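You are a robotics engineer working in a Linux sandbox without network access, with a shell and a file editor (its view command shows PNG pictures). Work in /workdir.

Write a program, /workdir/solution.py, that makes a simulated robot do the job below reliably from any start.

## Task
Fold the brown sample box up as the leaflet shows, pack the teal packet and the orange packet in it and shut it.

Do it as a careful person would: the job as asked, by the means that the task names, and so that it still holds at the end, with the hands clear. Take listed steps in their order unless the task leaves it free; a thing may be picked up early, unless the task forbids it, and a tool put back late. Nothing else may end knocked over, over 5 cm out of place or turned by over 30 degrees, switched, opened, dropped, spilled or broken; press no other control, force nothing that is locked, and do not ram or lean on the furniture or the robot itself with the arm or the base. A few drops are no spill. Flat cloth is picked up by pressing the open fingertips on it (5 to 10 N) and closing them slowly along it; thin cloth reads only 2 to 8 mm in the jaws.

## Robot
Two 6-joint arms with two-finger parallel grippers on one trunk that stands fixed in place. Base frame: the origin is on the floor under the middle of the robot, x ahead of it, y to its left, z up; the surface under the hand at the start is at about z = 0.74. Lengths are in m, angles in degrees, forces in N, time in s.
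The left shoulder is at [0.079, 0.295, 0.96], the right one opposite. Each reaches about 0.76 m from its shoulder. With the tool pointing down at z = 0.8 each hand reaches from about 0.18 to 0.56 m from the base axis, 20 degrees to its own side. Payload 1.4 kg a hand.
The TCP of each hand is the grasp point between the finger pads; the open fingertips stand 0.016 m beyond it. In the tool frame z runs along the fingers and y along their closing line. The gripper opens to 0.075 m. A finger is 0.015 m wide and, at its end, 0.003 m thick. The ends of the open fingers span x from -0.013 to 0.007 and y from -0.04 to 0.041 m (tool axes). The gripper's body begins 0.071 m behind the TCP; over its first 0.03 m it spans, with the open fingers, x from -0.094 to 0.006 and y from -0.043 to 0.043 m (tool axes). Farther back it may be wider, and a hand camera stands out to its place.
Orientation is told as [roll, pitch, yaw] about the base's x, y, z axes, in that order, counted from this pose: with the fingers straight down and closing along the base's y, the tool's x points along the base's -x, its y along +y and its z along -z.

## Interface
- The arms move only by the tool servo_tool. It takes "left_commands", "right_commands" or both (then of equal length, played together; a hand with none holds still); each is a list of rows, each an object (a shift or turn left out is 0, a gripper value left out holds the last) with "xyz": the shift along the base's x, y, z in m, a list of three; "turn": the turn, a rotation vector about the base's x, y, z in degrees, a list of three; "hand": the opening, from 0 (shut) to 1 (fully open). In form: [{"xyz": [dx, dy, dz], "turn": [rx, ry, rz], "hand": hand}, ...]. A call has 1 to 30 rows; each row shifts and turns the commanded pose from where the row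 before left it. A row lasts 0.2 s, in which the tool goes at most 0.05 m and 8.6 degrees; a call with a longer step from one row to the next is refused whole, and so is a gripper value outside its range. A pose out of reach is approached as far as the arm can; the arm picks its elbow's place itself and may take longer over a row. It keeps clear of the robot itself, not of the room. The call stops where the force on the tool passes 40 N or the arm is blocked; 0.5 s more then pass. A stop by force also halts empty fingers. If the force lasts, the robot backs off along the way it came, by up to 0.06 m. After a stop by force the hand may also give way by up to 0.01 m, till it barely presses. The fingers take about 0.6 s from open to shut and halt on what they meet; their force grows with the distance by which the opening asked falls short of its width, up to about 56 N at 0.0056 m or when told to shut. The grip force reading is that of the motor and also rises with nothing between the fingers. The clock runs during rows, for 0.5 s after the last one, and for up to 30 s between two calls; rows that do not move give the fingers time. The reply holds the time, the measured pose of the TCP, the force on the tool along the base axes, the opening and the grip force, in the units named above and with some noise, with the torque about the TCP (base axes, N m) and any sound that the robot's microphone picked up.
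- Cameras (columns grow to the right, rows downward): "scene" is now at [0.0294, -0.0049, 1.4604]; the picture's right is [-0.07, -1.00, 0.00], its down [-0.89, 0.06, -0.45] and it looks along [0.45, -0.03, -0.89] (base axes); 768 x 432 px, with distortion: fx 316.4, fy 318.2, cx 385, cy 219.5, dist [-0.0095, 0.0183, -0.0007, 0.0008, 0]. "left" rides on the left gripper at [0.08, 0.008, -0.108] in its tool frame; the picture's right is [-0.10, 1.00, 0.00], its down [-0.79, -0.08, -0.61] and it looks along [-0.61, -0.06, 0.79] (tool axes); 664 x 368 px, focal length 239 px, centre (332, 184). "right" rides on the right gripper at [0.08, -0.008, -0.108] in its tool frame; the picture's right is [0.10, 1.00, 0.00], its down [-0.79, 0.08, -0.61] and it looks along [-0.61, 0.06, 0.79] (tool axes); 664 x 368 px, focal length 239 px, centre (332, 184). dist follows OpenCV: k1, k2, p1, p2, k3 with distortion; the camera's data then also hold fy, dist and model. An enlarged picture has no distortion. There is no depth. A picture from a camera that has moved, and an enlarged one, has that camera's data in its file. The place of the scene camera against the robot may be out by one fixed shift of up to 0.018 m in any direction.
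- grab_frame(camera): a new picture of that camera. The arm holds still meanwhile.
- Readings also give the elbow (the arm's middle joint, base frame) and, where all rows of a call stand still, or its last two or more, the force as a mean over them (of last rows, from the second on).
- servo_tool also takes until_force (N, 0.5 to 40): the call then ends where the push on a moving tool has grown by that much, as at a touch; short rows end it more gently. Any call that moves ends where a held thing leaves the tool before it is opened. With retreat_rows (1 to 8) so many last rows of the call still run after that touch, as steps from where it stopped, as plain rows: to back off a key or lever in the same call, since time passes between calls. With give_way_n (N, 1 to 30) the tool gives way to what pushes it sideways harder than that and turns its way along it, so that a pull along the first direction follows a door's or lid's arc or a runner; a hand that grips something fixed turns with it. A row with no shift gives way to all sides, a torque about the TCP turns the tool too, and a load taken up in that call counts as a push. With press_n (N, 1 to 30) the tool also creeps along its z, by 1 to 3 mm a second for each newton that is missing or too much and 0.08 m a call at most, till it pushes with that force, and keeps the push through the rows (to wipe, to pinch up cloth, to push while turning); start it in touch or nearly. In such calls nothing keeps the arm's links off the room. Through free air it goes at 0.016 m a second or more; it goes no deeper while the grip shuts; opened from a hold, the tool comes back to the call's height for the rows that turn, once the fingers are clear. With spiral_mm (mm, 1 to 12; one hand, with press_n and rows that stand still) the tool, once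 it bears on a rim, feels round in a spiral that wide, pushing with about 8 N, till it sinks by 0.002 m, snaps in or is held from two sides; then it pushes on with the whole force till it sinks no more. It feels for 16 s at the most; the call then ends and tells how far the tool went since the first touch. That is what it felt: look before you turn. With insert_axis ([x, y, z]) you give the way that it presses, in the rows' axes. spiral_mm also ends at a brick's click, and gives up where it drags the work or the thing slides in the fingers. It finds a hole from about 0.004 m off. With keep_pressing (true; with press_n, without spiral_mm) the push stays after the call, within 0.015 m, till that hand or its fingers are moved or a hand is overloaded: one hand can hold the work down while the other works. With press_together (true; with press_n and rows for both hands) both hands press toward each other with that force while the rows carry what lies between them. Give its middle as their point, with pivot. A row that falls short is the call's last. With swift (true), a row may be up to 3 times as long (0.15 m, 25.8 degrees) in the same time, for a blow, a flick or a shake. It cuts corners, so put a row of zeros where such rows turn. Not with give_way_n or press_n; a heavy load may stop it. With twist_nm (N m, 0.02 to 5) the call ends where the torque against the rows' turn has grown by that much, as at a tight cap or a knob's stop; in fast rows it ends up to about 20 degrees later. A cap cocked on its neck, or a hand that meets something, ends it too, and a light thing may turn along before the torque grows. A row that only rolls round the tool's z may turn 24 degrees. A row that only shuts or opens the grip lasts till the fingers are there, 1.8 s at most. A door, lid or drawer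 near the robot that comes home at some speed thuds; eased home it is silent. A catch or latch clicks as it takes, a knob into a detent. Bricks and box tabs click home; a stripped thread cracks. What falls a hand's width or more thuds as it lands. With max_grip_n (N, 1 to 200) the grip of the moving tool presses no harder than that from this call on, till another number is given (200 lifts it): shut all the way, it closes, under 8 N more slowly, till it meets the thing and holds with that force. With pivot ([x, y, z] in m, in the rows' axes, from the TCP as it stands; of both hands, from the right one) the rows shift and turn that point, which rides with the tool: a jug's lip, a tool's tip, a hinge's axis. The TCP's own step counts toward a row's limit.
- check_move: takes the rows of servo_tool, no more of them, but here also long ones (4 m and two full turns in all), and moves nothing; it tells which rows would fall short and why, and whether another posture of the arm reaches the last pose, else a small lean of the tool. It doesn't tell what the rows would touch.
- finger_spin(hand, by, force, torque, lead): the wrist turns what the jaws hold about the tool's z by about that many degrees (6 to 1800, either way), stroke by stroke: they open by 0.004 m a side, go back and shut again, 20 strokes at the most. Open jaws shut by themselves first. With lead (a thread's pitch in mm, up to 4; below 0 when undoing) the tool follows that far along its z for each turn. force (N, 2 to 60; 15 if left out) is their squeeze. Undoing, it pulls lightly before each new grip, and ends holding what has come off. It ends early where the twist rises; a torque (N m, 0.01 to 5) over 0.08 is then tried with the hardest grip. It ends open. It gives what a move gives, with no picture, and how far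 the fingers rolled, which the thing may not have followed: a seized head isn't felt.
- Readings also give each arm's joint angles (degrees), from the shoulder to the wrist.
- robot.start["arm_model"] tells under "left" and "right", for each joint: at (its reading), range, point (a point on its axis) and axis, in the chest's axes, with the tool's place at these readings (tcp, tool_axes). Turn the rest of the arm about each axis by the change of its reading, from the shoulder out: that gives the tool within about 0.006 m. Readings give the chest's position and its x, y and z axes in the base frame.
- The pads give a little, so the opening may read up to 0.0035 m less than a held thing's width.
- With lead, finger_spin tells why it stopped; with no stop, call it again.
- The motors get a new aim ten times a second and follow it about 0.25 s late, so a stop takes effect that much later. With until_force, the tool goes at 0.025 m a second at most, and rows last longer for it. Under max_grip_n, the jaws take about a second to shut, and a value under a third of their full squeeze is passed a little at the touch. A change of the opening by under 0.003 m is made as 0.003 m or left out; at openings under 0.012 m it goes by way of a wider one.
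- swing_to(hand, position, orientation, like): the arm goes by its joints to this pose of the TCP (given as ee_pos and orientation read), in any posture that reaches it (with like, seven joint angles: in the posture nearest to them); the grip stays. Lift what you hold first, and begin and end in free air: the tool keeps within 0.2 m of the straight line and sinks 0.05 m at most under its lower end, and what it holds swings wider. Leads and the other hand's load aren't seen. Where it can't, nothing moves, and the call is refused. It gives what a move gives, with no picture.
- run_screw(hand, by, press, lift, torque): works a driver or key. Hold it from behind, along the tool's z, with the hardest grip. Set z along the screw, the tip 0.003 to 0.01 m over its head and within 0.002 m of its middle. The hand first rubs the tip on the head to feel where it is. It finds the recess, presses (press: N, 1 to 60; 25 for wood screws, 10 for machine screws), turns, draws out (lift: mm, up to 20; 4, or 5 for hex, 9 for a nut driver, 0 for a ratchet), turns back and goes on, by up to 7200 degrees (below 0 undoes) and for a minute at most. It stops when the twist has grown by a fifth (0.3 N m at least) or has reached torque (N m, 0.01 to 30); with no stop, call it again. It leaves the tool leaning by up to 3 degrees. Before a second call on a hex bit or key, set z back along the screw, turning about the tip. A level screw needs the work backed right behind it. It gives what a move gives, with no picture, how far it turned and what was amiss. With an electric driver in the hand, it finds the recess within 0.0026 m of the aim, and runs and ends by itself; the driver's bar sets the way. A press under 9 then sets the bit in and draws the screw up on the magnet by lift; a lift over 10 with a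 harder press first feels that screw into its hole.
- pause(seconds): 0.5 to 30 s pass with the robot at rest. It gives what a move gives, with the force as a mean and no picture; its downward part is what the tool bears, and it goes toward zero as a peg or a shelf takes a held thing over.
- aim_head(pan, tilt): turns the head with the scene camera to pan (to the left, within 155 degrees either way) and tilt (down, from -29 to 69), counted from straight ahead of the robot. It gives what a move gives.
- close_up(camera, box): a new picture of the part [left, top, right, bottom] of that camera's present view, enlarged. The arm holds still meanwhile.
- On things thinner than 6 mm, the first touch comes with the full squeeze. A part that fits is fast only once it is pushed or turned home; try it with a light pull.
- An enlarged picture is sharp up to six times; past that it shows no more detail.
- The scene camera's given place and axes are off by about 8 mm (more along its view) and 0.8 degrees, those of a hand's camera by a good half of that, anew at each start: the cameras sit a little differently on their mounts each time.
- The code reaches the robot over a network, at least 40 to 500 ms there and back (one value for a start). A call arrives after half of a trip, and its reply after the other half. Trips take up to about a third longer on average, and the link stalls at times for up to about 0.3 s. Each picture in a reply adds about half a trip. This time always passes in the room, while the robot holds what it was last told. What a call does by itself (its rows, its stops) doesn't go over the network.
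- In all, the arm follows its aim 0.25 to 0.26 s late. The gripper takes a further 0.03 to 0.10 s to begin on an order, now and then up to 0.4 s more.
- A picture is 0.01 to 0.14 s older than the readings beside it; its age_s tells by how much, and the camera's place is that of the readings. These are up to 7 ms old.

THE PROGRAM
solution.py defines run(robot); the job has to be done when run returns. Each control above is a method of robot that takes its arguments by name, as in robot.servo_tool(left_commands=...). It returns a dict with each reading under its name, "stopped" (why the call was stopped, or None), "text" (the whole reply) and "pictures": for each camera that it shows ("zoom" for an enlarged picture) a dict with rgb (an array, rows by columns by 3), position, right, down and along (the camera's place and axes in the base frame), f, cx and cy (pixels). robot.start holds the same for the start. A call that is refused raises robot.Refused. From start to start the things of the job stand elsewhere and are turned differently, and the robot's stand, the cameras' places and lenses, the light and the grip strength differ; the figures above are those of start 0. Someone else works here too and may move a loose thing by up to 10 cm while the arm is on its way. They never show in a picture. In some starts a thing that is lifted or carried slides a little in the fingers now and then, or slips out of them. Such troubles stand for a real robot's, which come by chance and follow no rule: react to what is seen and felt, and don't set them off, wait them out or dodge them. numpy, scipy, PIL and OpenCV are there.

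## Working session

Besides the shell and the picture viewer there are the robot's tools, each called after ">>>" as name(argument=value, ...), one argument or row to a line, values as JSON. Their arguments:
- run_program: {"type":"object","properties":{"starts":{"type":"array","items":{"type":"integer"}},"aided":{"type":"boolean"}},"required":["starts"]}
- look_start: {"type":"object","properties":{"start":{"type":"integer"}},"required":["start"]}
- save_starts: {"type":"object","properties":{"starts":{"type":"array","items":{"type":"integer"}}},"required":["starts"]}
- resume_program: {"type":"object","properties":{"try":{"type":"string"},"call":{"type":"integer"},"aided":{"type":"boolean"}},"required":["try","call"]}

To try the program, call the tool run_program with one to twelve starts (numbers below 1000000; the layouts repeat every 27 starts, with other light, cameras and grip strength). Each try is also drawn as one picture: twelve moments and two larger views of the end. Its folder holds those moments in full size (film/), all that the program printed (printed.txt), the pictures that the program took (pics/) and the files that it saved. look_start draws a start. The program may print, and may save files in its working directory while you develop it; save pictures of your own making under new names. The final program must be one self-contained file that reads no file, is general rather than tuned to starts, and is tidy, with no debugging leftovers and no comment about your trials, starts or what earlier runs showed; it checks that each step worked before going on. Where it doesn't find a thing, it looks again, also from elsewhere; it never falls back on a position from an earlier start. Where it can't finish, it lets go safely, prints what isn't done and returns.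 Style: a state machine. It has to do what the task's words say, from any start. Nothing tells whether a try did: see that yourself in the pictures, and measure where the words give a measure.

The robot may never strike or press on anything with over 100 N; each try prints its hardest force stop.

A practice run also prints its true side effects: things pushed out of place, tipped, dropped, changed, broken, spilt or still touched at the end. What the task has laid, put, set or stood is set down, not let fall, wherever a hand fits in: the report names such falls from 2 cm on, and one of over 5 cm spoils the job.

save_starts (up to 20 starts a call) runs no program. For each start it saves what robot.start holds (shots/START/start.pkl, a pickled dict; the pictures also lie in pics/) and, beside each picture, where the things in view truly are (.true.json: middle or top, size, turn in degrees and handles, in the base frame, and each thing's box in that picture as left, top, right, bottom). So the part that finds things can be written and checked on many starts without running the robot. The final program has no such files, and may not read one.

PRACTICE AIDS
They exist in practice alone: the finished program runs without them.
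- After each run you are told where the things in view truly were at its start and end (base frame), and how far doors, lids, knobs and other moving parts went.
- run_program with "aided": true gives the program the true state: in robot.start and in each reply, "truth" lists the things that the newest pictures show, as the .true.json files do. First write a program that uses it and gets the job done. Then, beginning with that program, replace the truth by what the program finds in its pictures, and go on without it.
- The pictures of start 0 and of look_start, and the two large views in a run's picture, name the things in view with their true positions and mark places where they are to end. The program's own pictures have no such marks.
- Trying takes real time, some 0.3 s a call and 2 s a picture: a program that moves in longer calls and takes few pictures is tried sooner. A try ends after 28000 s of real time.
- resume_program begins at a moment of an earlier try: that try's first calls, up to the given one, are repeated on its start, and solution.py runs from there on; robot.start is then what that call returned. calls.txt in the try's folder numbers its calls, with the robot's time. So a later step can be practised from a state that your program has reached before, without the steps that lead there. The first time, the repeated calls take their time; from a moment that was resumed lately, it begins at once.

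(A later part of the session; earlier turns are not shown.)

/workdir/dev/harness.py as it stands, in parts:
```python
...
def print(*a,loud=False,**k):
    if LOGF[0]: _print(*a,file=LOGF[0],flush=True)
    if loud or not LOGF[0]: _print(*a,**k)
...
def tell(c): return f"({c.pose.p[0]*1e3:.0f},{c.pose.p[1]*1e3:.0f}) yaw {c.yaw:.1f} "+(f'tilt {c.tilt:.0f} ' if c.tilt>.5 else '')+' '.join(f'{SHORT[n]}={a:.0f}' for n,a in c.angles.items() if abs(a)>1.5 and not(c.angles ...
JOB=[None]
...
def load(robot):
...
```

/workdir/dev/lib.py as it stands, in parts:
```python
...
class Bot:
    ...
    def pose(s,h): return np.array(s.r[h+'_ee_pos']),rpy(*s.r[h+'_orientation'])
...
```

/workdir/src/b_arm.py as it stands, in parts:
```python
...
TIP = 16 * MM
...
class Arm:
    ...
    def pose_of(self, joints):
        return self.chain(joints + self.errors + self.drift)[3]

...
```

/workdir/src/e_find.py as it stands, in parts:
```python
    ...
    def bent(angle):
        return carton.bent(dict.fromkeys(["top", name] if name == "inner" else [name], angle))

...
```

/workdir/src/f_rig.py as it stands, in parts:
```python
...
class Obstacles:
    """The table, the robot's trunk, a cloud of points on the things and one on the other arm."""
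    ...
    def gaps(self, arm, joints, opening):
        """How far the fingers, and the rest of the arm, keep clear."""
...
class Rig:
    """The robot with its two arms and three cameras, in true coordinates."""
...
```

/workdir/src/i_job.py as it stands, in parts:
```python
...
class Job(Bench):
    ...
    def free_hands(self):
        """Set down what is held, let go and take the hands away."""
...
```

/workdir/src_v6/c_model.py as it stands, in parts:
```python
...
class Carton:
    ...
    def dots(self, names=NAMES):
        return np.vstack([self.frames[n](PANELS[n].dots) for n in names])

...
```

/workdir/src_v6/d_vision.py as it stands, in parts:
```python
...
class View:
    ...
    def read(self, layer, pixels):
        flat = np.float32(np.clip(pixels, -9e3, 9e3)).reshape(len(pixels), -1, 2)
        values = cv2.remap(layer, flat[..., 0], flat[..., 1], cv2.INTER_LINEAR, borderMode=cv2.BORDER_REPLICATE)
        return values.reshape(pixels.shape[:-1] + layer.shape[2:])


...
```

```bash
cd /workdir && cat dev/dry.py; cat dev/build.py
```

```text
"""dry.py LAYOUTS: planning only, perfect robot"""
exec(open('/workdir/dev/off.py').read())
import signal,os
def drive(rig,paths,pace=1,openings=None):
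    for arm,path in paths.items():
        arm.wanted=arm.joints=path[-1];arm.pose=arm.goal
        if openings and arm in openings and openings[arm]!=arm.opening: arm.opening=arm.width=openings[arm]
    rig.robot.n+=1
Rig.bear_down=lambda *a:None;Rig.drive=drive;Rig.settle=lambda *a:None;Rig.wait=lambda *a:None;Rig.insist=lambda s,arm,pose,*a,**k:s.follow(arm,pose)
def grip(rig,arm,o,**k):
    arm.opening=arm.width=o;h=JOB[0].held.get(arm);h=h if isinstance(h,Pinch) else None
    if o==0 and k: arm.width=.0085 if h and h.name=='front' else .048 if k['max_grip_n']<20 else .002;rig.clicks+=2*bool(h and h.name=='front')
Rig.grip=grip;Rig.squeeze=lambda s,arm,o,f:grip(s,arm,o,max_grip_n=f)
rng=np.random.default_rng(1)
def look(job,**k):
    c=job.carton
    if c.tilt<1 and not job.held: job.carton=Carton.lying(*(c.pose.p[:2]+rng.normal(0,.003,2)),c.yaw+rng.normal(0,1.2),c.angles)
Job.look=look
def locate(s,c):
    if c not in s.packets: s.packed[c]=np.array([s.free_half(c)*.028,0,0])
Job.locate=locate
Rig.view=lambda *a:None
_lead=Job.lead
def lead(s,arm,*c,**k):
    n=s.held[arm].name
    if n in SIDES and c[-1].angles[n]>120: LOG.append(f'{n[-1]}{s.held[arm].choice}{c[-1].angles[n]:.0f}'.replace(' ',''))
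    _lead(s,arm,*c,**k)
Job.lead=lead
def find_packet(v,colour,*a): return JOB[0].packets.get(colour)
_slide=Job.slide
def slide(s,arms,frame,spots,shift,*a,**k):
    r=_slide(s,arms,frame,spots,shift,*a,**k)
    for c,p in s.packets.items():
        if p is frame: s.packets[c]=p+.8*shift;LOG.append('DRAG')
    return r
Job.slide=slide
LOG=[]
def say(*a):
    if a[0]=='carry to': LOG.append(f'>({a[1][0]*100:.0f},{a[1][1]*100:.0f},{a[2]})')
    elif a[0]=='pinch': LOG.append(a[1][0].upper())
def T(): return ''
AB=dict(first_side='s1',second_side='s2',square_side='sq',turn_ear='ear',raise_front='fr',lock_front='lock',raise_back='bk',raise_wing='w',square_wing='W',bend_flap='fl',bend_lid='lid')
def dry(k):
    job=pickle.load(open(f'/workdir/dev/stock/{k}.pkl','rb')) if str(k).isdigit() else pickle.load(open(sorted(glob.glob(f'/workdir/runs/{k}/ck_*pack.pkl'))[0],'rb'))[0];JOB[0]=job;LOG.clear();job.rig.robot=types.SimpleNamespace(n=0)
    for k_,v in Job(types.SimpleNamespace(start=st0)).__dict__.items(): job.__dict__.setdefault(k_,v)
    for a in job.rig.arms: a.holds=False;a.mishaps=[]
    t0=time.time();n=0;st=job.decide
    try:
        while n<45:
            st=job.decide() if st==job.decide else st;n+=1;job.tries[st and st.__name__]+=1
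            if st==job.finish or st.__name__==os.environ.get('STOP'): break
            LOG.append(' '+AB.get(st.__name__,st.__name__)+':');t=time.time();st=st()
            if time.time()-t>25: LOG.append(f'[{time.time()-t:.0f}s]')
        else: LOG.append(' LOOP')
    except Trouble as e:
        LOG.append(f' FAIL {e} {[f.name for f in traceback.extract_tb(sys.exc_info()[2])][1:]} {tell(job.carton)}');pickle.dump(job,open(f'/tmp/dry_{k}.pkl','wb'))
    print(k,np.round(job.corner,2),''.join(LOG),f'| {time.time()-t0:.0f}s carries {sum(l[0]==">" for l in LOG)}',flush=True)
if __name__=='__main__':
    for k in sys.argv[1:]: dry(k)
#!/usr/bin/env python3
"""build.py [final] [truth] [ck=FILE] [goto=STATE] [stop=STATE] [x=EXTRA.py]"""
import sys,glob,base64,zlib
a=dict((x.split('=')+[True])[:2] for x in sys.argv[1:])
s=''.join(open(f).read() for f in sorted(glob.glob('/workdir/src/*.py')))
if 'final' not in a:
    r=[]
    for c in a['ck'].split(',') if 'ck' in a else []:
        d,n=c.split('/');d=glob.glob(f'/workdir/runs/{d}*')[0];f=glob.glob(f'{d}/ck_{int(n):04d}*')[-1]
        t=[float(l.split()[1]) for l in open(d+'/calls.txt') if l.split()[0]==n][0];print(f,t)
        r.append((t,base64.b64encode(zlib.compress(open(f,'rb').read())).decode()))
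    s+=f"\nMAXT={a.get('maxt',3)}\nRESUME={r!r}\nGOTO={a.get('goto')!r}\nSTOP={a.get('stop')!r}\n"+open('/workdir/dev/harness.py').read()
    if 'x' in a: s+='\n'+open(a['x']).read()
compile(s,'solution.py','exec');open('/workdir/solution.py','w').write(s)
```

```bash
cd /workdir && sed -n 118,156p runs/095_start107/log.txt | cut -c1-260; sed -n 540,562p runs/095_start107/calls.txt | cut -c1-200; ls runs/095_start107/ runs/095_start107/pics | tail -60 | tr '\n' ' '
```

```text
 [495] look m=0.47/302 moved 1,0 err 0.7 7.3 1.1 be+=82/88 l[,1,,1,-2] r[1,3,1]
 [504] held 10 (442,-23) yaw 162.5 tilt 89 s+=81 fe+=89 be+=88 s-=81 fe-=90 be-=92 f=86 t=2
 [510] look m=0.47/324 moved 1,1 err 1.0 7.0 0.9 be+=82/88 f=50/48 l[,0,-1,-2] r[0,0,0]
=== 510 t=1403 real=1756 lock_front (423,-76) yaw 163.3 s+=80 fe+=88 be+=88 s-=81 fe-=90 be-=92 f=48
 [516] look m=0.50/626 moved 0,0 err 1.1 6.8 0.9 be+=82/88 l[0,2,1] r[,0,-1,,1]
 [524] L [0 0] l [  22 -180   71] [  22 -180   71] [80, 88, 48, 1, 1] [-3  0 -1] 0
 [525] L [0 0] l [  21 -181   32] [  23 -181   30] [80, 88, 48, 1, 1] [2 0 2] 0
 [526] L [0 0] l [  21 -179   33] [  24 -180   29] [80, 88, 48, 1, 1] [0 0 2] 0
 [527] L [0 0] l [  25 -168   46] [  26 -168   46] [80, 88, 48, 1, 1] [-1  0 -3] 0
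 [528] L [0 0] l [  24 -167   49] [  22 -167   51] [80, 88, 48, 1, 1] [ 0 -2 -5] 0
 [529] L [0 0] l [  23 -151   66] [  20 -148   68] [80, 88, 56, 1, 1] [-1 -2 -5] 0
 [530] L [0 0] l [  22 -129   77] [  20 -124   79] [80, 88, 69, 2, 2] [ 9 -4  1] 1
 [531] L [0 0] l [  21 -104   83] [  20 -100   83] [80, 88, 82, 4, 3] [ 7 -4  0] 0
 [532] L [0 0] l [ 21 -81  87] [ 21 -76  86] [80, 91, 91, 5, 5] [ 5 -5  0] 3
 [533] L [0 0] l [ 21 -78  83] [ 23 -64  81] [80, 98, 92, 8, 6] [ 3 -6  2] 0
 [534] L [0 0] l [ 22 -73  83] [ 24 -55  80] [80, 106, 93, 11, 8] [ 4 -7  1] 0
 [535] L [0 0] l [ 21 -65  78] [ 24 -43  73] [80, 114, 94, 23, 12] [ 3 -7  3] 0
 [536] L [0 0] l [ 21 -55  69] [ 25 -33  63] [79, 120, 95, 48, 12] [ 4 -7  5] 0
 [537] L [0 0] l [ 21 -52  63] [ 25 -28  53] [79, 123, 95, 60, 12] [ 4 -7  5] 0
 [538] L [0 0] l [ 21 -51  62] [ 26 -26  38] [78, 124, 95, 60, 12] [ 4 -5 12] 0
 [539] L [0 0] l [ 22 -51  61] [ 26 -25  26] [78, 124, 95, 61, 12] [  8 -10  17] 0
 [540] L [0 0] l [ 21 -50  60] [ 26 -24  14] [79, 124, 95, 62, 13] [ 12 -11  22] 0
 [541] L [0 0] l [ 21 -51  59] [ 26 -28   9] [80, 125, 95, 63, 13] [ 14 -10  24] 0
 [542] L [0 0] l [ 20 -52  58] [ 26 -32  -2] [80, 126, 95, 64, 14] [12 -5 31] 0
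 [543] L [-1  0] l [ 20 -52  57] [ 26 -35  -3] [81, 126, 95, 65, 14] [ 9 -6 27] 0
 [544] L [-1  0] l [ 19 -53  57] [ 26 -37  -4] [81, 126, 94, 66, 14] [11 -5 26] 0
   !! 545 servo_tool ['stopped in row 2 (left hand): the force on the tool passed its limit a']
TROUBLE [546] lock_front: a move was cut short (stopped in row 2 (left hand): the force on the tool passed its limit at 40 N (the readings are from after the stop); the command ['new', 'insist', 'new', 'drive', 'play', 'after_stop']
     l err [ 0.3 -0.2  0.1] [-0.1 -0.1  0. ] w 0.046 F [0.0, -0.9, 4.2]
     r err [ 1.1 -0.6 24.6] [-0.2  0.1 -0.3] w 0.0 F [1.6, -0.7, 16.7]
lock_front: a move was cut short (stopped in row 2 (left hand): the force on the tool passed its limit at 40 N (the readings are from after the stop); the commanded pose is now the measured one)
=== 546 t=1462 real=1823 recover (425,-77) yaw 162.3 s+=82 fe+=119 be+=88 s-=81 fe-=118 be-=92 f=93 t=68 i=9
   !! 552 servo_tool ['heard: thud, thud']
 [561] look m=0.05/514 moved 55,24 err -240.4 263.8 -60.9 be+=82/88 f=97/40 t=88/34 i=88/0 l[1,0,1] r[1,0,0]
TROUBLE [561] recover: the carton does not look as it should ['look']
     l err [ 0.6 -4.4  1.8] [ 0.1 -0.4 -0. ] w 0.0749 F [1.1, -0.1, 1.2]
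     r err [ 2.  -1.  -3.4] [ 0.1 -0.8 -0.1] w 0.0749 F [3.4, -0.8, 0.4]
recover: the carton does not look as it should
=== 561 t=1502 real=1891 recover (436,-478) yaw -169.0 s+=81 fe+=90 be+=88 s-=81 fe-=91 be-=91 f=40 t=34 b=-2
540 1455.6 s servo_tool
541 1456.7 s servo_tool
542 1457.9 s servo_tool
543 1458.9 s servo_tool
544 1459.9 s servo_tool
545 1461.3 s servo_tool
546 1462.3 s servo_tool
547 1464.1 s servo_tool
548 1465.7 s servo_tool
549 1467.1 s servo_tool
550 1468.5 s servo_tool
551 1474.1 s servo_tool
552 1477.7 s servo_tool
553 1478.7 s swing_to
554 1479.8 s swing_to
555 1480.0 s grab_frame
556 1480.8 s close_up
557 1492.7 s servo_tool
558 1502.0 s servo_tool
559 1502.3 s close_up
560 1502.8 s grab_frame
561 1503.4 s grab_frame
562 1514.9 s servo_tool
609_scene.json 609_scene.png 610_zoom.json 610_zoom.png 613_zoom.json 613_zoom.png 614_left.json 614_left.png 615_right.json 615_right.png 620_scene.json 620_scene.png 621_zoom.json 621_zoom.png 624_zoom.json 624_zoom.png 625_left.json 625_left.png 626_right.json 626_right.png 631_scene.json 631_scene.png 632_zoom.json 632_zoom.png 635_zoom.json 635_zoom.png 636_left.json 636_left.png 637_right.json 637_right.png 642_scene.json 642_scene.png 643_zoom.json 643_zoom.png 646_zoom.json 646_zoom.png 647_left.json 647_left.png 648_right.json 648_right.png 653_scene.json 653_scene.png 654_zoom.json 654_zoom.png 657_zoom.json 657_zoom.png 658_left.json 658_left.png 659_right.json 659_right.png 664_scene.json 664_scene.png 665_zoom.json 665_zoom.png 668_zoom.json 668_zoom.png 669_left.json 669_left.png 670_right.json 670_right.png 
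```

```bash
cd /workdir && cat dev/off.py | head -30; cat > /tmp/c1.py <<'E'
exec(open('/workdir/dev/off.py').read())
job,label,n,truth=pickle.load(open(glob.glob('/workdir/runs/095_start107/ck_0546*')[0],'rb'))
print(job.corner, tell(job.carton), job.carton.dots().mean(0), job.held, [ (a.name,a.pose.p,a.joints) for a in job.rig.arms])
print({k:(v.get('centre'),v.get('size')) for k,v in truth.items() if 'table' in k or 'desk' in k or 'bench' in k}, list(truth))
E
python3 /tmp/c1.py; grep -n "carry\|corner" runs/095_start107/log.txt
```

```text
"""offline: whole program + harness, with checkpoints"""
import glob,pickle,sys,json,time
for f in sorted(glob.glob('/workdir/src/*.py')): exec(compile(open(f).read(),f,'exec'))
MAXT=3;RESUME=GOTO=STOP=None
exec(compile(open('/workdir/dev/harness.py').read(),'harness','exec'))
st0=pickle.load(open('/workdir/shots/0/start.pkl','rb'));L,Rt=Arm('left',st0),Arm('right',st0)
def ck(f): return pickle.load(open(glob.glob('/workdir/runs/'+f+'*')[0],'rb'))[0]
def obs(f): return pickle.load(open(glob.glob('/workdir/runs/'+f+'*')[0],'rb'))
def draw(carton,view,col=(0,255,0),im=None,k=1):
    if im is None: im=cv2.resize(view.rgb[...,::-1].copy(),None,fx=k,fy=k)
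    o=Outline(carton,view)
    for p,n,t,a,b,fr in zip(o.pixels,o.normal,o.tangent,o.inner,o.outer,o.free):
        for d in {a,b}:
            q=(p+n*d+.5)*k-.5
            cv2.line(im,tuple(np.int32((q-t*1.5)*16)),tuple(np.int32((q+t*1.5)*16)),col if fr else (255,255,0),1,cv2.LINE_AA,4)
    return im
def mont(ims,cols,f='/workdir/pics/m.png',size=None):
    size=size or ims[0].shape[1::-1]
    ims=[cv2.resize(i,size,interpolation=cv2.INTER_AREA) for i in ims];ims+=[np.zeros_like(ims[0])]*(-len(ims)%cols)
    cv2.imwrite(f,np.vstack([np.hstack(ims[k:k+cols]) for k in range(0,len(ims),cols)]))
def posed(arm,pose,w=PINCHED):
    a=Arm(arm.name,st0);a.joints=a.wanted=a.joints_for(pose);a.pose=pose;a.width=a.opening=w;return a
def bodies(arm,pose,w=PINCHED): return np.vstack(arm.bodies(arm.joints_for(pose),w))
def fmt(r): return '   --    ' if r[0] is None else f'{r[1]:5.2f} '+str(r[0].choice).replace(' ','')
def cyl(x,y,r=.028,h=.055): return np.array([[x+r*np.cos(a),y+r*np.sin(a),TABLE+z] for a in np.arange(0,6.28,.5) for z in(.01,.03,h)])
def fix(views):
    for v in views:
        v.play=np.zeros((6,6))
        if v.arm:
            a=v.arm;a.__dict__.setdefault('drift',np.zeros(6));a.joints=v.joints;a.pose=a.pose_of(a.joints);v.play=a.play_of(v.position)
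(np.float64(0.1869275427842802), np.float64(-0.18885263076999526)) (424,-69) yaw 164.2 s+=80 fe+=90 be+=82 s-=81 fe-=92 be-=90 f=50 [ 0.411 -0.114  0.756] {<sol.Arm object at 0x7f160f94df30>: None, <sol.Arm object at 0x7f15f4f18550>: None} [('left', array([ 0.415, -0.01 ,  0.817]), array([-48.536,  36.948,  95.779,  17.88 ,  21.725, -22.283])), ('right', array([ 0.399, -0.161,  0.758]), array([18.006, 44.298, 96.585, 40.96 , -1.463, 39.319]))]
{} ['brown sample box', 'teal packet', 'inside', 'orange packet', 'spool of white cord', 'right lid wing', 'right back ear', 'right side', 'lid', 'lid flap', 'back wall', 'left back ear', 'left lid wing', 'right front ear', 'left side', 'blue shorts', 'left front ear', 'front wall', 'wall top', 'inner wall']
19: [105] carry to [ 0.44  -0.049] 175
23: [127] carry to [ 0.41  -0.119] -100
95: [389] carry to [ 0.46  -0.069] -120
104: [429] carry to [ 0.46  -0.069] -180
113: [468] carry to [ 0.42  -0.069] 165
```

```bash
cd /workdir && cat > /tmp/c2.py <<'E'
exec(open('/workdir/dev/off.py').read())
job,label,n,truth=pickle.load(open(glob.glob('/workdir/runs/095_start107/ck_0546*')[0],'rb'))
JOB[0]=job
job.rig.robot=types.SimpleNamespace(n=0,truth={})
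true=job.carton.bent({'front':93,'top':68,'inner':9})
def drive(rig,paths,pace=1,openings=None):
    for arm,path in paths.items():
        op=max(arm.opening,(openings or {}).get(arm,0))
        print('drive',arm.name,len(path),openings and list(openings.values()))
        for i,q in enumerate(path[::max(1,len(path)//14)]):
            o=Obstacles(job.corner,true.dots())
            print('    ',arm.pose_of(q)([0,0,TIP]).round(3),(o.gaps(arm,q,op)*1e3).round(), q.round())
        arm.wanted=arm.joints=path[-1];arm.pose=arm.goal;arm.opening=op
Rig.drive=drive
job.free_hands()
E
python3 /tmp/c2.py
```

```text
drive right 9 None
     [ 0.398 -0.16   0.725] [-15.  20.] [18. 46. 97. 38. -1. 39.]
     [ 0.398 -0.161  0.732] [-8. 28.] [18. 45. 97. 39. -1. 39.]
     [ 0.398 -0.161  0.74 ] [-1. 35.] [18. 44. 97. 40. -1. 39.]
     [ 0.398 -0.161  0.748] [ 6. 43.] [18. 43. 97. 42. -1. 39.]
     [ 0.398 -0.161  0.756] [14. 51.] [18. 42. 96. 43. -1. 39.]
     [ 0.399 -0.161  0.763] [17. 57.] [18. 41. 96. 44. -1. 39.]
     [ 0.399 -0.161  0.771] [20. 58.] [18. 40. 95. 46. -1. 39.]
     [ 0.399 -0.161  0.779] [22. 66.] [18. 40. 95. 47. -1. 39.]
     [ 0.399 -0.161  0.787] [25. 74.] [18. 39. 94. 49. -1. 39.]
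drive right 7 None
     [ 0.399 -0.161  0.794] [28. 81.] [18. 38. 94. 50. -1. 39.]
     [ 0.399 -0.161  0.801] [30. 88.] [18. 37. 93. 51. -1. 39.]
     [ 0.399 -0.161  0.808] [32. 95.] [18. 37. 93. 52. -1. 39.]
     [ 0.399 -0.161  0.815] [ 35. 102.] [18. 36. 92. 54. -1. 39.]
     [ 0.399 -0.161  0.822] [ 37. 109.] [18. 35. 91. 55. -1. 39.]
     [ 0.399 -0.161  0.829] [ 40. 116.] [18. 35. 90. 57. -1. 39.]
     [ 0.399 -0.161  0.837] [ 97. 124.] [18. 34. 90. 58. -1. 39.]
drive left 6 None
     [ 0.419 -0.01   0.81 ] [ 7. 66.] [-49.  36.  96.  19.  22. -23.]
     [ 0.415 -0.01   0.816] [11. 73.] [-49.  34.  97.  20.  22. -23.]
     [ 0.411 -0.009  0.823] [15. 81.] [-50.  33.  97.  21.  22. -23.]
     [ 0.407 -0.009  0.829] [18. 77.] [-50.  32.  97.  22.  22. -24.]
     [ 0.403 -0.008  0.835] [24. 73.] [-50.  31.  98.  23.  23. -24.]
     [ 0.399 -0.008  0.842] [27. 69.] [-51.  30.  98.  24.  23. -24.]
drive left 7 None
     [ 0.399 -0.008  0.849] [31. 69.] [-51.  29.  97.  25.  23. -24.]
     [ 0.399 -0.008  0.856] [35. 69.] [-51.  28.  96.  27.  23. -24.]
     [ 0.399 -0.008  0.863] [41. 69.] [-51.  28.  95.  28.  23. -24.]
     [ 0.399 -0.008  0.87 ] [49. 69.] [-51.  27.  95.  30.  23. -24.]
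     [ 0.399 -0.008  0.877] [131.  69.] [-51.  27.  94.  31.  23. -24.]
     [ 0.399 -0.008  0.884] [138.  69.] [-51.  26.  93.  32.  23. -24.]
     [ 0.399 -0.008  0.892] [145.  69.] [-51.  26.  91.  34.  23. -24.]
drive left 64 [0.075]
     [0.404 0.001 0.891] [143.  74.] [-49.  26.  92.  35.  22. -24.]
     [0.423 0.043 0.894] [145.  95.] [-43.  25.  92.  37.  21. -22.]
     [0.436 0.086 0.896] [148. 112.] [-37.  24.  92.  40.  19. -20.]
     [0.445 0.129 0.899] [151. 126.] [-31.  23.  92.  42.  18. -18.]
     [0.449 0.172 0.902] [154. 135.] [-25.  22.  92.  45.  17. -16.]
     [0.448 0.213 0.906] [158. 139.] [-19.  21.  93.  47.  15. -15.]
     [0.443 0.254 0.909] [162. 138.] [-13.  20.  93.  50.  14. -13.]
     [0.434 0.292 0.913] [166. 134.] [ -7.  19.  93.  52.  12. -11.]
     [0.421 0.327 0.917] [171. 126.] [-1. 18. 93. 55. 11. -9.]
     [0.405 0.36  0.922] [176. 116.] [ 5. 17. 94. 57. 10. -7.]
     [0.386 0.39  0.926] [179. 103.] [11. 16. 94. 60.  8. -6.]
     [0.364 0.417 0.931] [156.  87.] [17. 15. 94. 62.  7. -4.]
     [0.341 0.44  0.936] [131.  69.] [23. 14. 94. 65.  5. -2.]
     [0.316 0.46  0.941] [104.  50.] [29. 13. 94. 67.  4. -0.]
     [0.29  0.476 0.946] [75. 29.] [35. 12. 95. 70.  2.  2.]
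     [0.264 0.488 0.952] [46.  7.] [41. 11. 95. 72.  1.  4.]
drive right 42 [0.075]
     [ 0.401 -0.17   0.839] [ 77. 126.] [16. 34. 90. 58. -1. 38.]
     [ 0.406 -0.2    0.849] [108. 137.] [12. 32. 90. 59. -1. 35.]
     [ 0.407 -0.23   0.858] [118. 139.] [ 7. 30. 91. 61. -1. 32.]
     [ 0.406 -0.26   0.867] [127. 138.] [ 3. 28. 91. 62. -1. 29.]
     [ 0.403 -0.289  0.877] [136. 134.] [-2. 27. 91. 63. -1. 25.]
     [ 0.397 -0.317  0.886] [146. 128.] [-6. 25. 92. 64. -1. 22.]
     [ 0.388 -0.345  0.894] [155. 119.] [-11.  23.  92.  65.  -1.  19.]
     [ 0.378 -0.371  0.903] [163. 108.] [-15.  21.  92.  66.  -1.  16.]
     [ 0.365 -0.396  0.911] [158.  96.] [-20.  20.  93.  67.  -1.  13.]
     [ 0.35  -0.419  0.919] [141.  81.] [-24.  18.  93.  69.  -0.  10.]
     [ 0.333 -0.44   0.927] [123.  64.] [-29.  16.  94.  70.  -0.   7.]
     [ 0.315 -0.459  0.935] [103.  46.] [-33.  15.  94.  71.  -0.   3.]
     [ 0.296 -0.477  0.943] [82. 27.] [-38.  13.  94.  72.  -0.   0.]
     [ 0.275 -0.492  0.95 ] [59.  7.] [-42.  11.  95.  73.  -0.  -3.]
```

```bash
cd /workdir && grep -v "^ \[[0-9]*\] [LS] \|hist\|insist" runs/095_start104/log.txt | sed -n '/lock_front/,$p' | cut -c1-230 | head -120
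```

```text
=== 513 t=1346 real=1615 lock_front (421,-146) yaw -166.8 s+=81 fe+=88 be+=91 s-=81 fe-=92 be-=94 f=50
 [513] carry to [ 0.42  -0.099] 165
 [513] pinch right side+ (23, 0, 0, -1)
 [518] look m=0.62/275 moved 1,0 err 2.5 11.6 1.1 fe-=96/92 r[1,2,1]
 [529] look m=0.63/240 moved 4,1 err 2.5 11.9 1.2 fe-=96/92 r[,1,-2,,0]
 [535] look m=0.59/633 moved 0,0 err 2.8 12.0 1.3 fe-=96/92 l[2,1,0] r[1,1,2]
 [577] squeezed 0.0095 0.009 1.2 [90.7, 81.7, 7.4]
 [580] squeezed 0.0 0.0 38.8 [91.6, 86.9, 4.9]
TROUBLE [580] lock_front: the inner wall did not fold down ['pinch_walls']
     l err [  6.3 -10.   43.8] [-1.9 -2.6 -1. ] w 0.0 F [-6.9, 5.2, 16.8]
     r err [-0.1  0.6 25.2] [ 0.7  0.4 -0.1] w 0.0 F [0.2, -1.5, 16.3]
lock_front: the inner wall did not fold down
=== 580 t=1491 real=1826 recover (421,-116) yaw 162.6 s+=91 fe+=123 be+=91 s-=91 fe-=123 be-=94 f=92 t=87 i=5
 [596] look m=0.60/754 moved 0,0 err 3.0 11.5 1.3 f=57/55 t=28/52 i=27/2 l[,2,,0,-2] r[,1,-3,,1]
=== 596 t=1528 real=1873 lock_front (414,-134) yaw 170.2 s+=81 fe+=89 be+=90 s-=82 fe-=93 be-=93 f=55 t=52
 [596] carry to [ 0.38  -0.139] 150
 [596] pinch right side+ (23, 0, 15, -1)
 [602] look m=0.65/375 moved 0,0 err 2.8 11.5 1.2 t=28/52 i=27/2 r[1,0,2]
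 [616] look m=0.67/275 moved 4,0 err 3.5 11.1 1.1 t=28/52 i=27/2 r[0,0,0]
 [623] look m=0.54/627 moved 0,0 err 3.9 10.9 1.1 t=28/52 i=27/2 l[,0,-1,-1] r[2,0,2]
   !! 626 servo_tool ['stopped in row 13 (right hand): the force on the tool passed its limit']
TROUBLE [627] lock_front: a move was cut short (stopped in row 13 (right hand): the force on the tool passed its limit at 48 N (the readings are from after the stop); the comma ['pin', 'follow', 'new', 'drive', 'play', 'after_stop
     l err [-2.1  1.6 -2. ] [ 0.2  0.4 -0. ] w 0.046 F [2.5, -1.5, 1.6]
     r err [0. 0. 0.] [0. 0. 0.] w 0.0 F [-0.3, -0.6, 3.2]
lock_front: a move was cut short (stopped in row 13 (right hand): the force on the tool passed its limit at 48 N (the readings are from after the stop); the commanded pose is now the measured one)
=== 627 t=1627 real=1998 recover (379,-151) yaw 148.6 s+=80 fe+=89 be+=90 s-=82 fe-=93 be-=93 f=54 t=52
 [642] look m=0.61/801 moved 0,0 err 3.5 10.9 1.5 t=29/52 i=25/2 l[,2,,1,-2] r[,1,-1,,1]
=== 642 t=1659 real=2030 lock_front (379,-151) yaw 148.5 s+=80 fe+=89 be+=90 s-=82 fe-=93 be-=93 f=54 t=52
 [642] carry to [ 0.46  -0.139] 150
 [642] pinch right side+ (23, 0, 15, -1)
 [647] look m=0.66/265 moved 0,0 err 3.3 11.2 1.5 t=29/52 i=25/2 r[1,1,1]
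 [660] look m=0.68/279 moved 3,1 err 3.6 12.8 1.2 t=29/52 i=25/2 r[0,0,0]
 [666] look m=0.59/614 moved 1,0 err 3.2 11.8 1.5 t=29/52 i=25/2 l[-1,-2,-1] r[0,2,2]
 [706] squeezed 0.0095 0.0096 0.1 [90.7, 81.7, 8.7]
 [709] squeezed 0.0 0.0 27.4 [90.7, 86.2, 9.0]
TROUBLE [709] lock_front: the inner wall did not fold down ['pinch_walls']
     l err [32.5 -8.3 44.6] [-3.2 -7.7  1.4] w 0.0 F [0.5, 0.7, 10.3]
     r err [25.9  2.5 24.2] [ 0.3 -7.6 -1.4] w 0.0 F [-3.9, -2.0, 12.5]
lock_front: the inner wall did not fold down
=== 709 t=1797 real=2198 recover (493,-170) yaw 136.6 s+=89 fe+=95 be+=90 s-=89 fe-=96 be-=93 f=91 t=86 i=9
 [725] look m=0.60/838 moved 0,0 err 4.3 12.5 0.9 f=57/55 t=32/52 i=28/7 l[,1,,1,-1] r[,0,-1,-1]
=== 725 t=1839 real=2244 lock_front (454,-176) yaw 146.0 s+=81 fe+=89 be+=90 s-=82 fe-=89 be-=93 f=55 t=52 i=7
 [725] carry to [ 0.38  -0.099] 150
 [725] pinch right side+ (23, 0, 15, -1)
 [730] look m=0.66/301 moved 0,0 err 4.6 12.6 0.8 t=32/52 i=28/7 r[1,2,1]
 [743] look m=0.68/253 moved 8,0 err 2.8 11.6 1.3 t=32/52 i=28/7 r[,1,-1,-1]
 [749] look m=0.59/696 moved 1,0 err 3.0 11.1 1.3 t=32/52 i=28/7 l[,0,-1,-1] r[3,2,2]
   !! 765 servo_tool ['stopped in row 2 (left hand): the held thing left the tool; the comman']
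 [777] squeezed 0.0095 0.0104 18.1 [80.7, 18.2, 1.4]
 [781] squeezed 0.0 0.0058 29.8 [89.9, 0.7, 4.9]
TROUBLE [781] lock_front: the inner wall did not fold down ['pinch_walls']
     l err [-4.  -8.7 22.1] [-2.1  1.  -0.5] w 0.0058 F [-3.0, 2.4, 10.8]
     r err [-2.1 -1.7 23.5] [0.5 1.7 0.2] w 0.0 F [-0.5, -3.6, 32.4]
lock_front: the inner wall did not fold down
=== 781 t=1955 real=2371 recover (374,-133) yaw 149.9 tilt 1 s+=72 fe+=90 be+=90 s-=82 fe-=93 be-=93 f=90 i=5 b=-4 l=3
 [797] look m=0.60/749 moved 0,0 err 4.2 10.7 1.0 f=54/54 t=15/19 i=12/6 l[,0,,1,-3] r[,2,-1,,0]
=== 797 t=1992 real=2418 lock_front (361,-142) yaw 153.9 s+=72 fe+=87 be+=90 s-=82 fe-=93 be-=93 f=54 t=19 i=6
 [797] carry to [ 0.38  -0.059] 150
 [797] pinch right side+ (23, 0, 0, -1)
 [802] look m=0.61/206 moved 1,1 err 5.4 10.0 0.5 t=15/19 i=12/6 r[1,1,1]
 [814] look m=0.65/211 moved 5,1 err 2.2 10.8 1.3 t=15/19 i=12/6 r[-1,-1,-1]
 [820] look m=0.54/523 moved 1,0 err 3.2 10.7 1.3 t=15/19 i=12/6 l[3,0,1] r[2,2,2]
   !! 822 servo_tool ['stopped in row 13 (right hand): the force on the tool passed its limit']
TROUBLE [823] lock_front: a move was cut short (stopped in row 13 (right hand): the force on the tool passed its limit at 42 N (the readings are from after the stop); the comma ['pin', 'follow', 'new', 'drive', 'play', 'after_stop
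     l err [-0.2 -0.1 -0.2] [-0.2 -0.1 -0. ] w 0.0456 F [-0.9, 0.6, 4.0]
     r err [0. 0. 0.] [0. 0. 0.] w 0.0 F [-1.1, 0.4, 3.0]
lock_front: a move was cut short (stopped in row 13 (right hand): the force on the tool passed its limit at 42 N (the readings are from after the stop); the commanded pose is now the measured one)
=== 823 t=2071 real=2497 recover (379,-76) yaw 147.4 s+=73 fe+=87 be+=90 s-=81 fe-=93 be-=93 f=54 t=19 i=6
 [838] look m=0.56/769 moved 0,0 err 2.8 10.5 1.3 t=15/19 i=12/6 l[,3,,3,-2] r[,2,-1,-1]
=== 838 t=2104 real=2528 lock_front (379,-76) yaw 147.3 s+=73 fe+=87 be+=90 s-=81 fe-=93 be-=93 f=54 t=19 i=6
 [838] carry to [ 0.38  -0.019] 165
 [838] pinch right side+ (23, 0, 0, -1)
 [843] look m=0.65/213 moved 1,0 err 1.8 11.2 1.5 t=15/19 i=12/6 r[0,0,1]
 [859] look m=0.65/199 moved 4,1 err 1.3 10.8 0.9 t=15/19 i=12/6 r[,2,,0,-1]
 [865] look m=0.55/503 moved 0,0 err 1.5 10.8 0.9 t=15/19 i=12/6 l[3,0,2] r[1,3,2]
   !! 892 servo_tool ['stopped in row 2 (left hand): the held thing left the tool; the comman']
   !! 896 servo_tool ['stopped in row 2 (left hand): the held thing left the tool; the comman']
 [898] squeezed 0.0095 0.0096 2.6 [90.4, 71.3, 108.8]
 [901] squeezed 0.0 0.0088 28.1 [90.5, 73.4, 106.8]
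 [906] look m=0.63/343 moved 3,0 err 1.4 11.0 1.4 t=82/72 i=98/108 l[,1,,4,-1] r[,0,-1,,0]
 [911] bear 10 [2.7, -0.3, 11.6] [-58. -70.  46.] (383,-34) yaw 162.7 be+=90 be-=93
 [913] squeezed 0.013 0.0128 0.0 [89.7, 73.2, 105.6]
 [915] squeezed 0.0095 0.0086 43.3 [90.3, 73.8, 106.5]
 [917] squeezed 0.0 0.0086 31.3 [90.3, 73.8, 106.4]
 [918] bear 15 [1.8, -1.4, 16.7] [-58. -70.  45.] (383,-35) yaw 163.8 be+=90 be-=93
 [920] squeezed 0.013 0.0126 0.0 [89.6, 75.0, 103.9]
 [922] squeezed 0.0095 0.0098 1.1 [89.7, 75.6, 104.5]
 [924] squeezed 0.0 0.0086 35.1 [90.1, 75.4, 105.0]
 [925] bear 21 [-0.7, -1.3, 21.1] [-58. -71.  44.] (384,-35) yaw 163.8 be+=90 be-=93
 [927] squeezed 0.013 0.0126 0.0 [89.6, 76.5, 102.4]
 [929] squeezed 0.0095 0.0098 1.7 [89.7, 77.5, 102.8]
 [931] squeezed 0.0 0.0088 26.6 [90.1, 77.2, 103.2]
 [932] bear 28 [-3.7, -1.3, 21.0] [-57. -71.  44.] (384,-36) yaw 164.3 be+=90 be-=93
 [934] squeezed 0.013 0.0128 0.1 [89.5, 77.7, 101.2]
   !! 935 servo_tool ['stopped in row 2 (left hand): the held thing left the tool; the comman']
 [937] squeezed 0.0095 0.009 23.9 [90.0, 79.0, 101.4]
 [939] squeezed 0.0 0.0088 29.9 [90.0, 79.3, 101.2]
 [940] bear 0 [0.2, 0.4, -0.4] [-61. -71.  48.] (385,-36) yaw 164.8 be+=90 be-=93
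TROUBLE [940] lock_front: the tabs did not click home ['press_tabs']
     l err [4.1 1.2 0.7] [-0.3 -0.5  0.8] w 0.0088 F [-2.1, 0.2, 1.6]
     r err [ 2.3 -0.6  5. ] [ 0.5 -0.3 -0. ] w 0.0 F [0.2, 0.4, -0.4]
lock_front: the tabs did not click home
=== 940 t=2310 real=2825 recover (385,-36) yaw 164.8 be+=90 be-=93
 [956] look m=0.48/735 moved 0,0 err 1.8 10.6 1.3 fe+=95/90 fe-=94/90 f=17/90 t=128/78 i=127/101 l[2,5,0] r[,1,-1,,0]
=== 956 t=2346 real=2864 raise_front (382,-47) yaw 164.4 be+=90 be-=93
 [956] carry to [ 0.38  -0.139] -165
 [956] pinch right side+ (23, 0, 45, -1)
 [960] look m=0.41/507 moved 0,0 err 1.9 10.6 1.1 fe+=95/90 fe-=94/90 f=17/90 t=128/78 i=127/101 l[,0,,1,-1] r[,2,-1,,0]
 [973] look m=0.32/520 moved 4,0 err 5.6 4.3 1.2 fe+=95/90 fe-=94/90 f=17/90 t=128/78 i=127/101 l[3,0,1] r[,4,-3,,1]
 [973] pinch right side+ (23, 25, 45, -1)
 [978] look m=0.33/349 moved 2,0 err 5.9 2.5 1.2 fe+=95/90 fe-=94/90 f=17/90 t=128/78 i=127/101 r[,3,-4,,0]
 [987] held 10 (364,-93) yaw -165.7 tilt 89 be+=90 be-=93
 [993] look m=0.51/341 moved 10,0 err 3.8 10.4 0.9 fe+=95/90 fe-=94/90 f=96/90 t=128/78 i=127/101 r[-1,,5,,1]
=== 993 t=2447 real=2990 press_front (376,-145) yaw -166.2 be+=90 be-=93
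 [998] look m=0.46/277 moved 0,0 err 3.8 10.3 0.8 fe+=95/90 fe-=94/90 f=96/90 t=128/78 i=127/101 r[2,0,1]
   !! 1001 servo_tool ['heard: click, click']
 [1001] bear 12 [-2.8, -1.6, 13.5] [  1. -54.  49.] (376,-145) yaw -166.2 be+=90 be-=93
 [1002] held 2 (376,-145) yaw -166.2 be+=90 be-=93
 [1003] bear 0 [-1.7, -1.0, -1.1] [ -0. -53.  51.] (376,-145) yaw -166.2 be+=90 be-=93
 [1007] look m=0.46/299 moved 0,0 err 3.7 10.4 0.8 fe+=95/90 fe-=94/90 f=96/90 t=128/80 i=127/98 r[-1,,1,,0]
```

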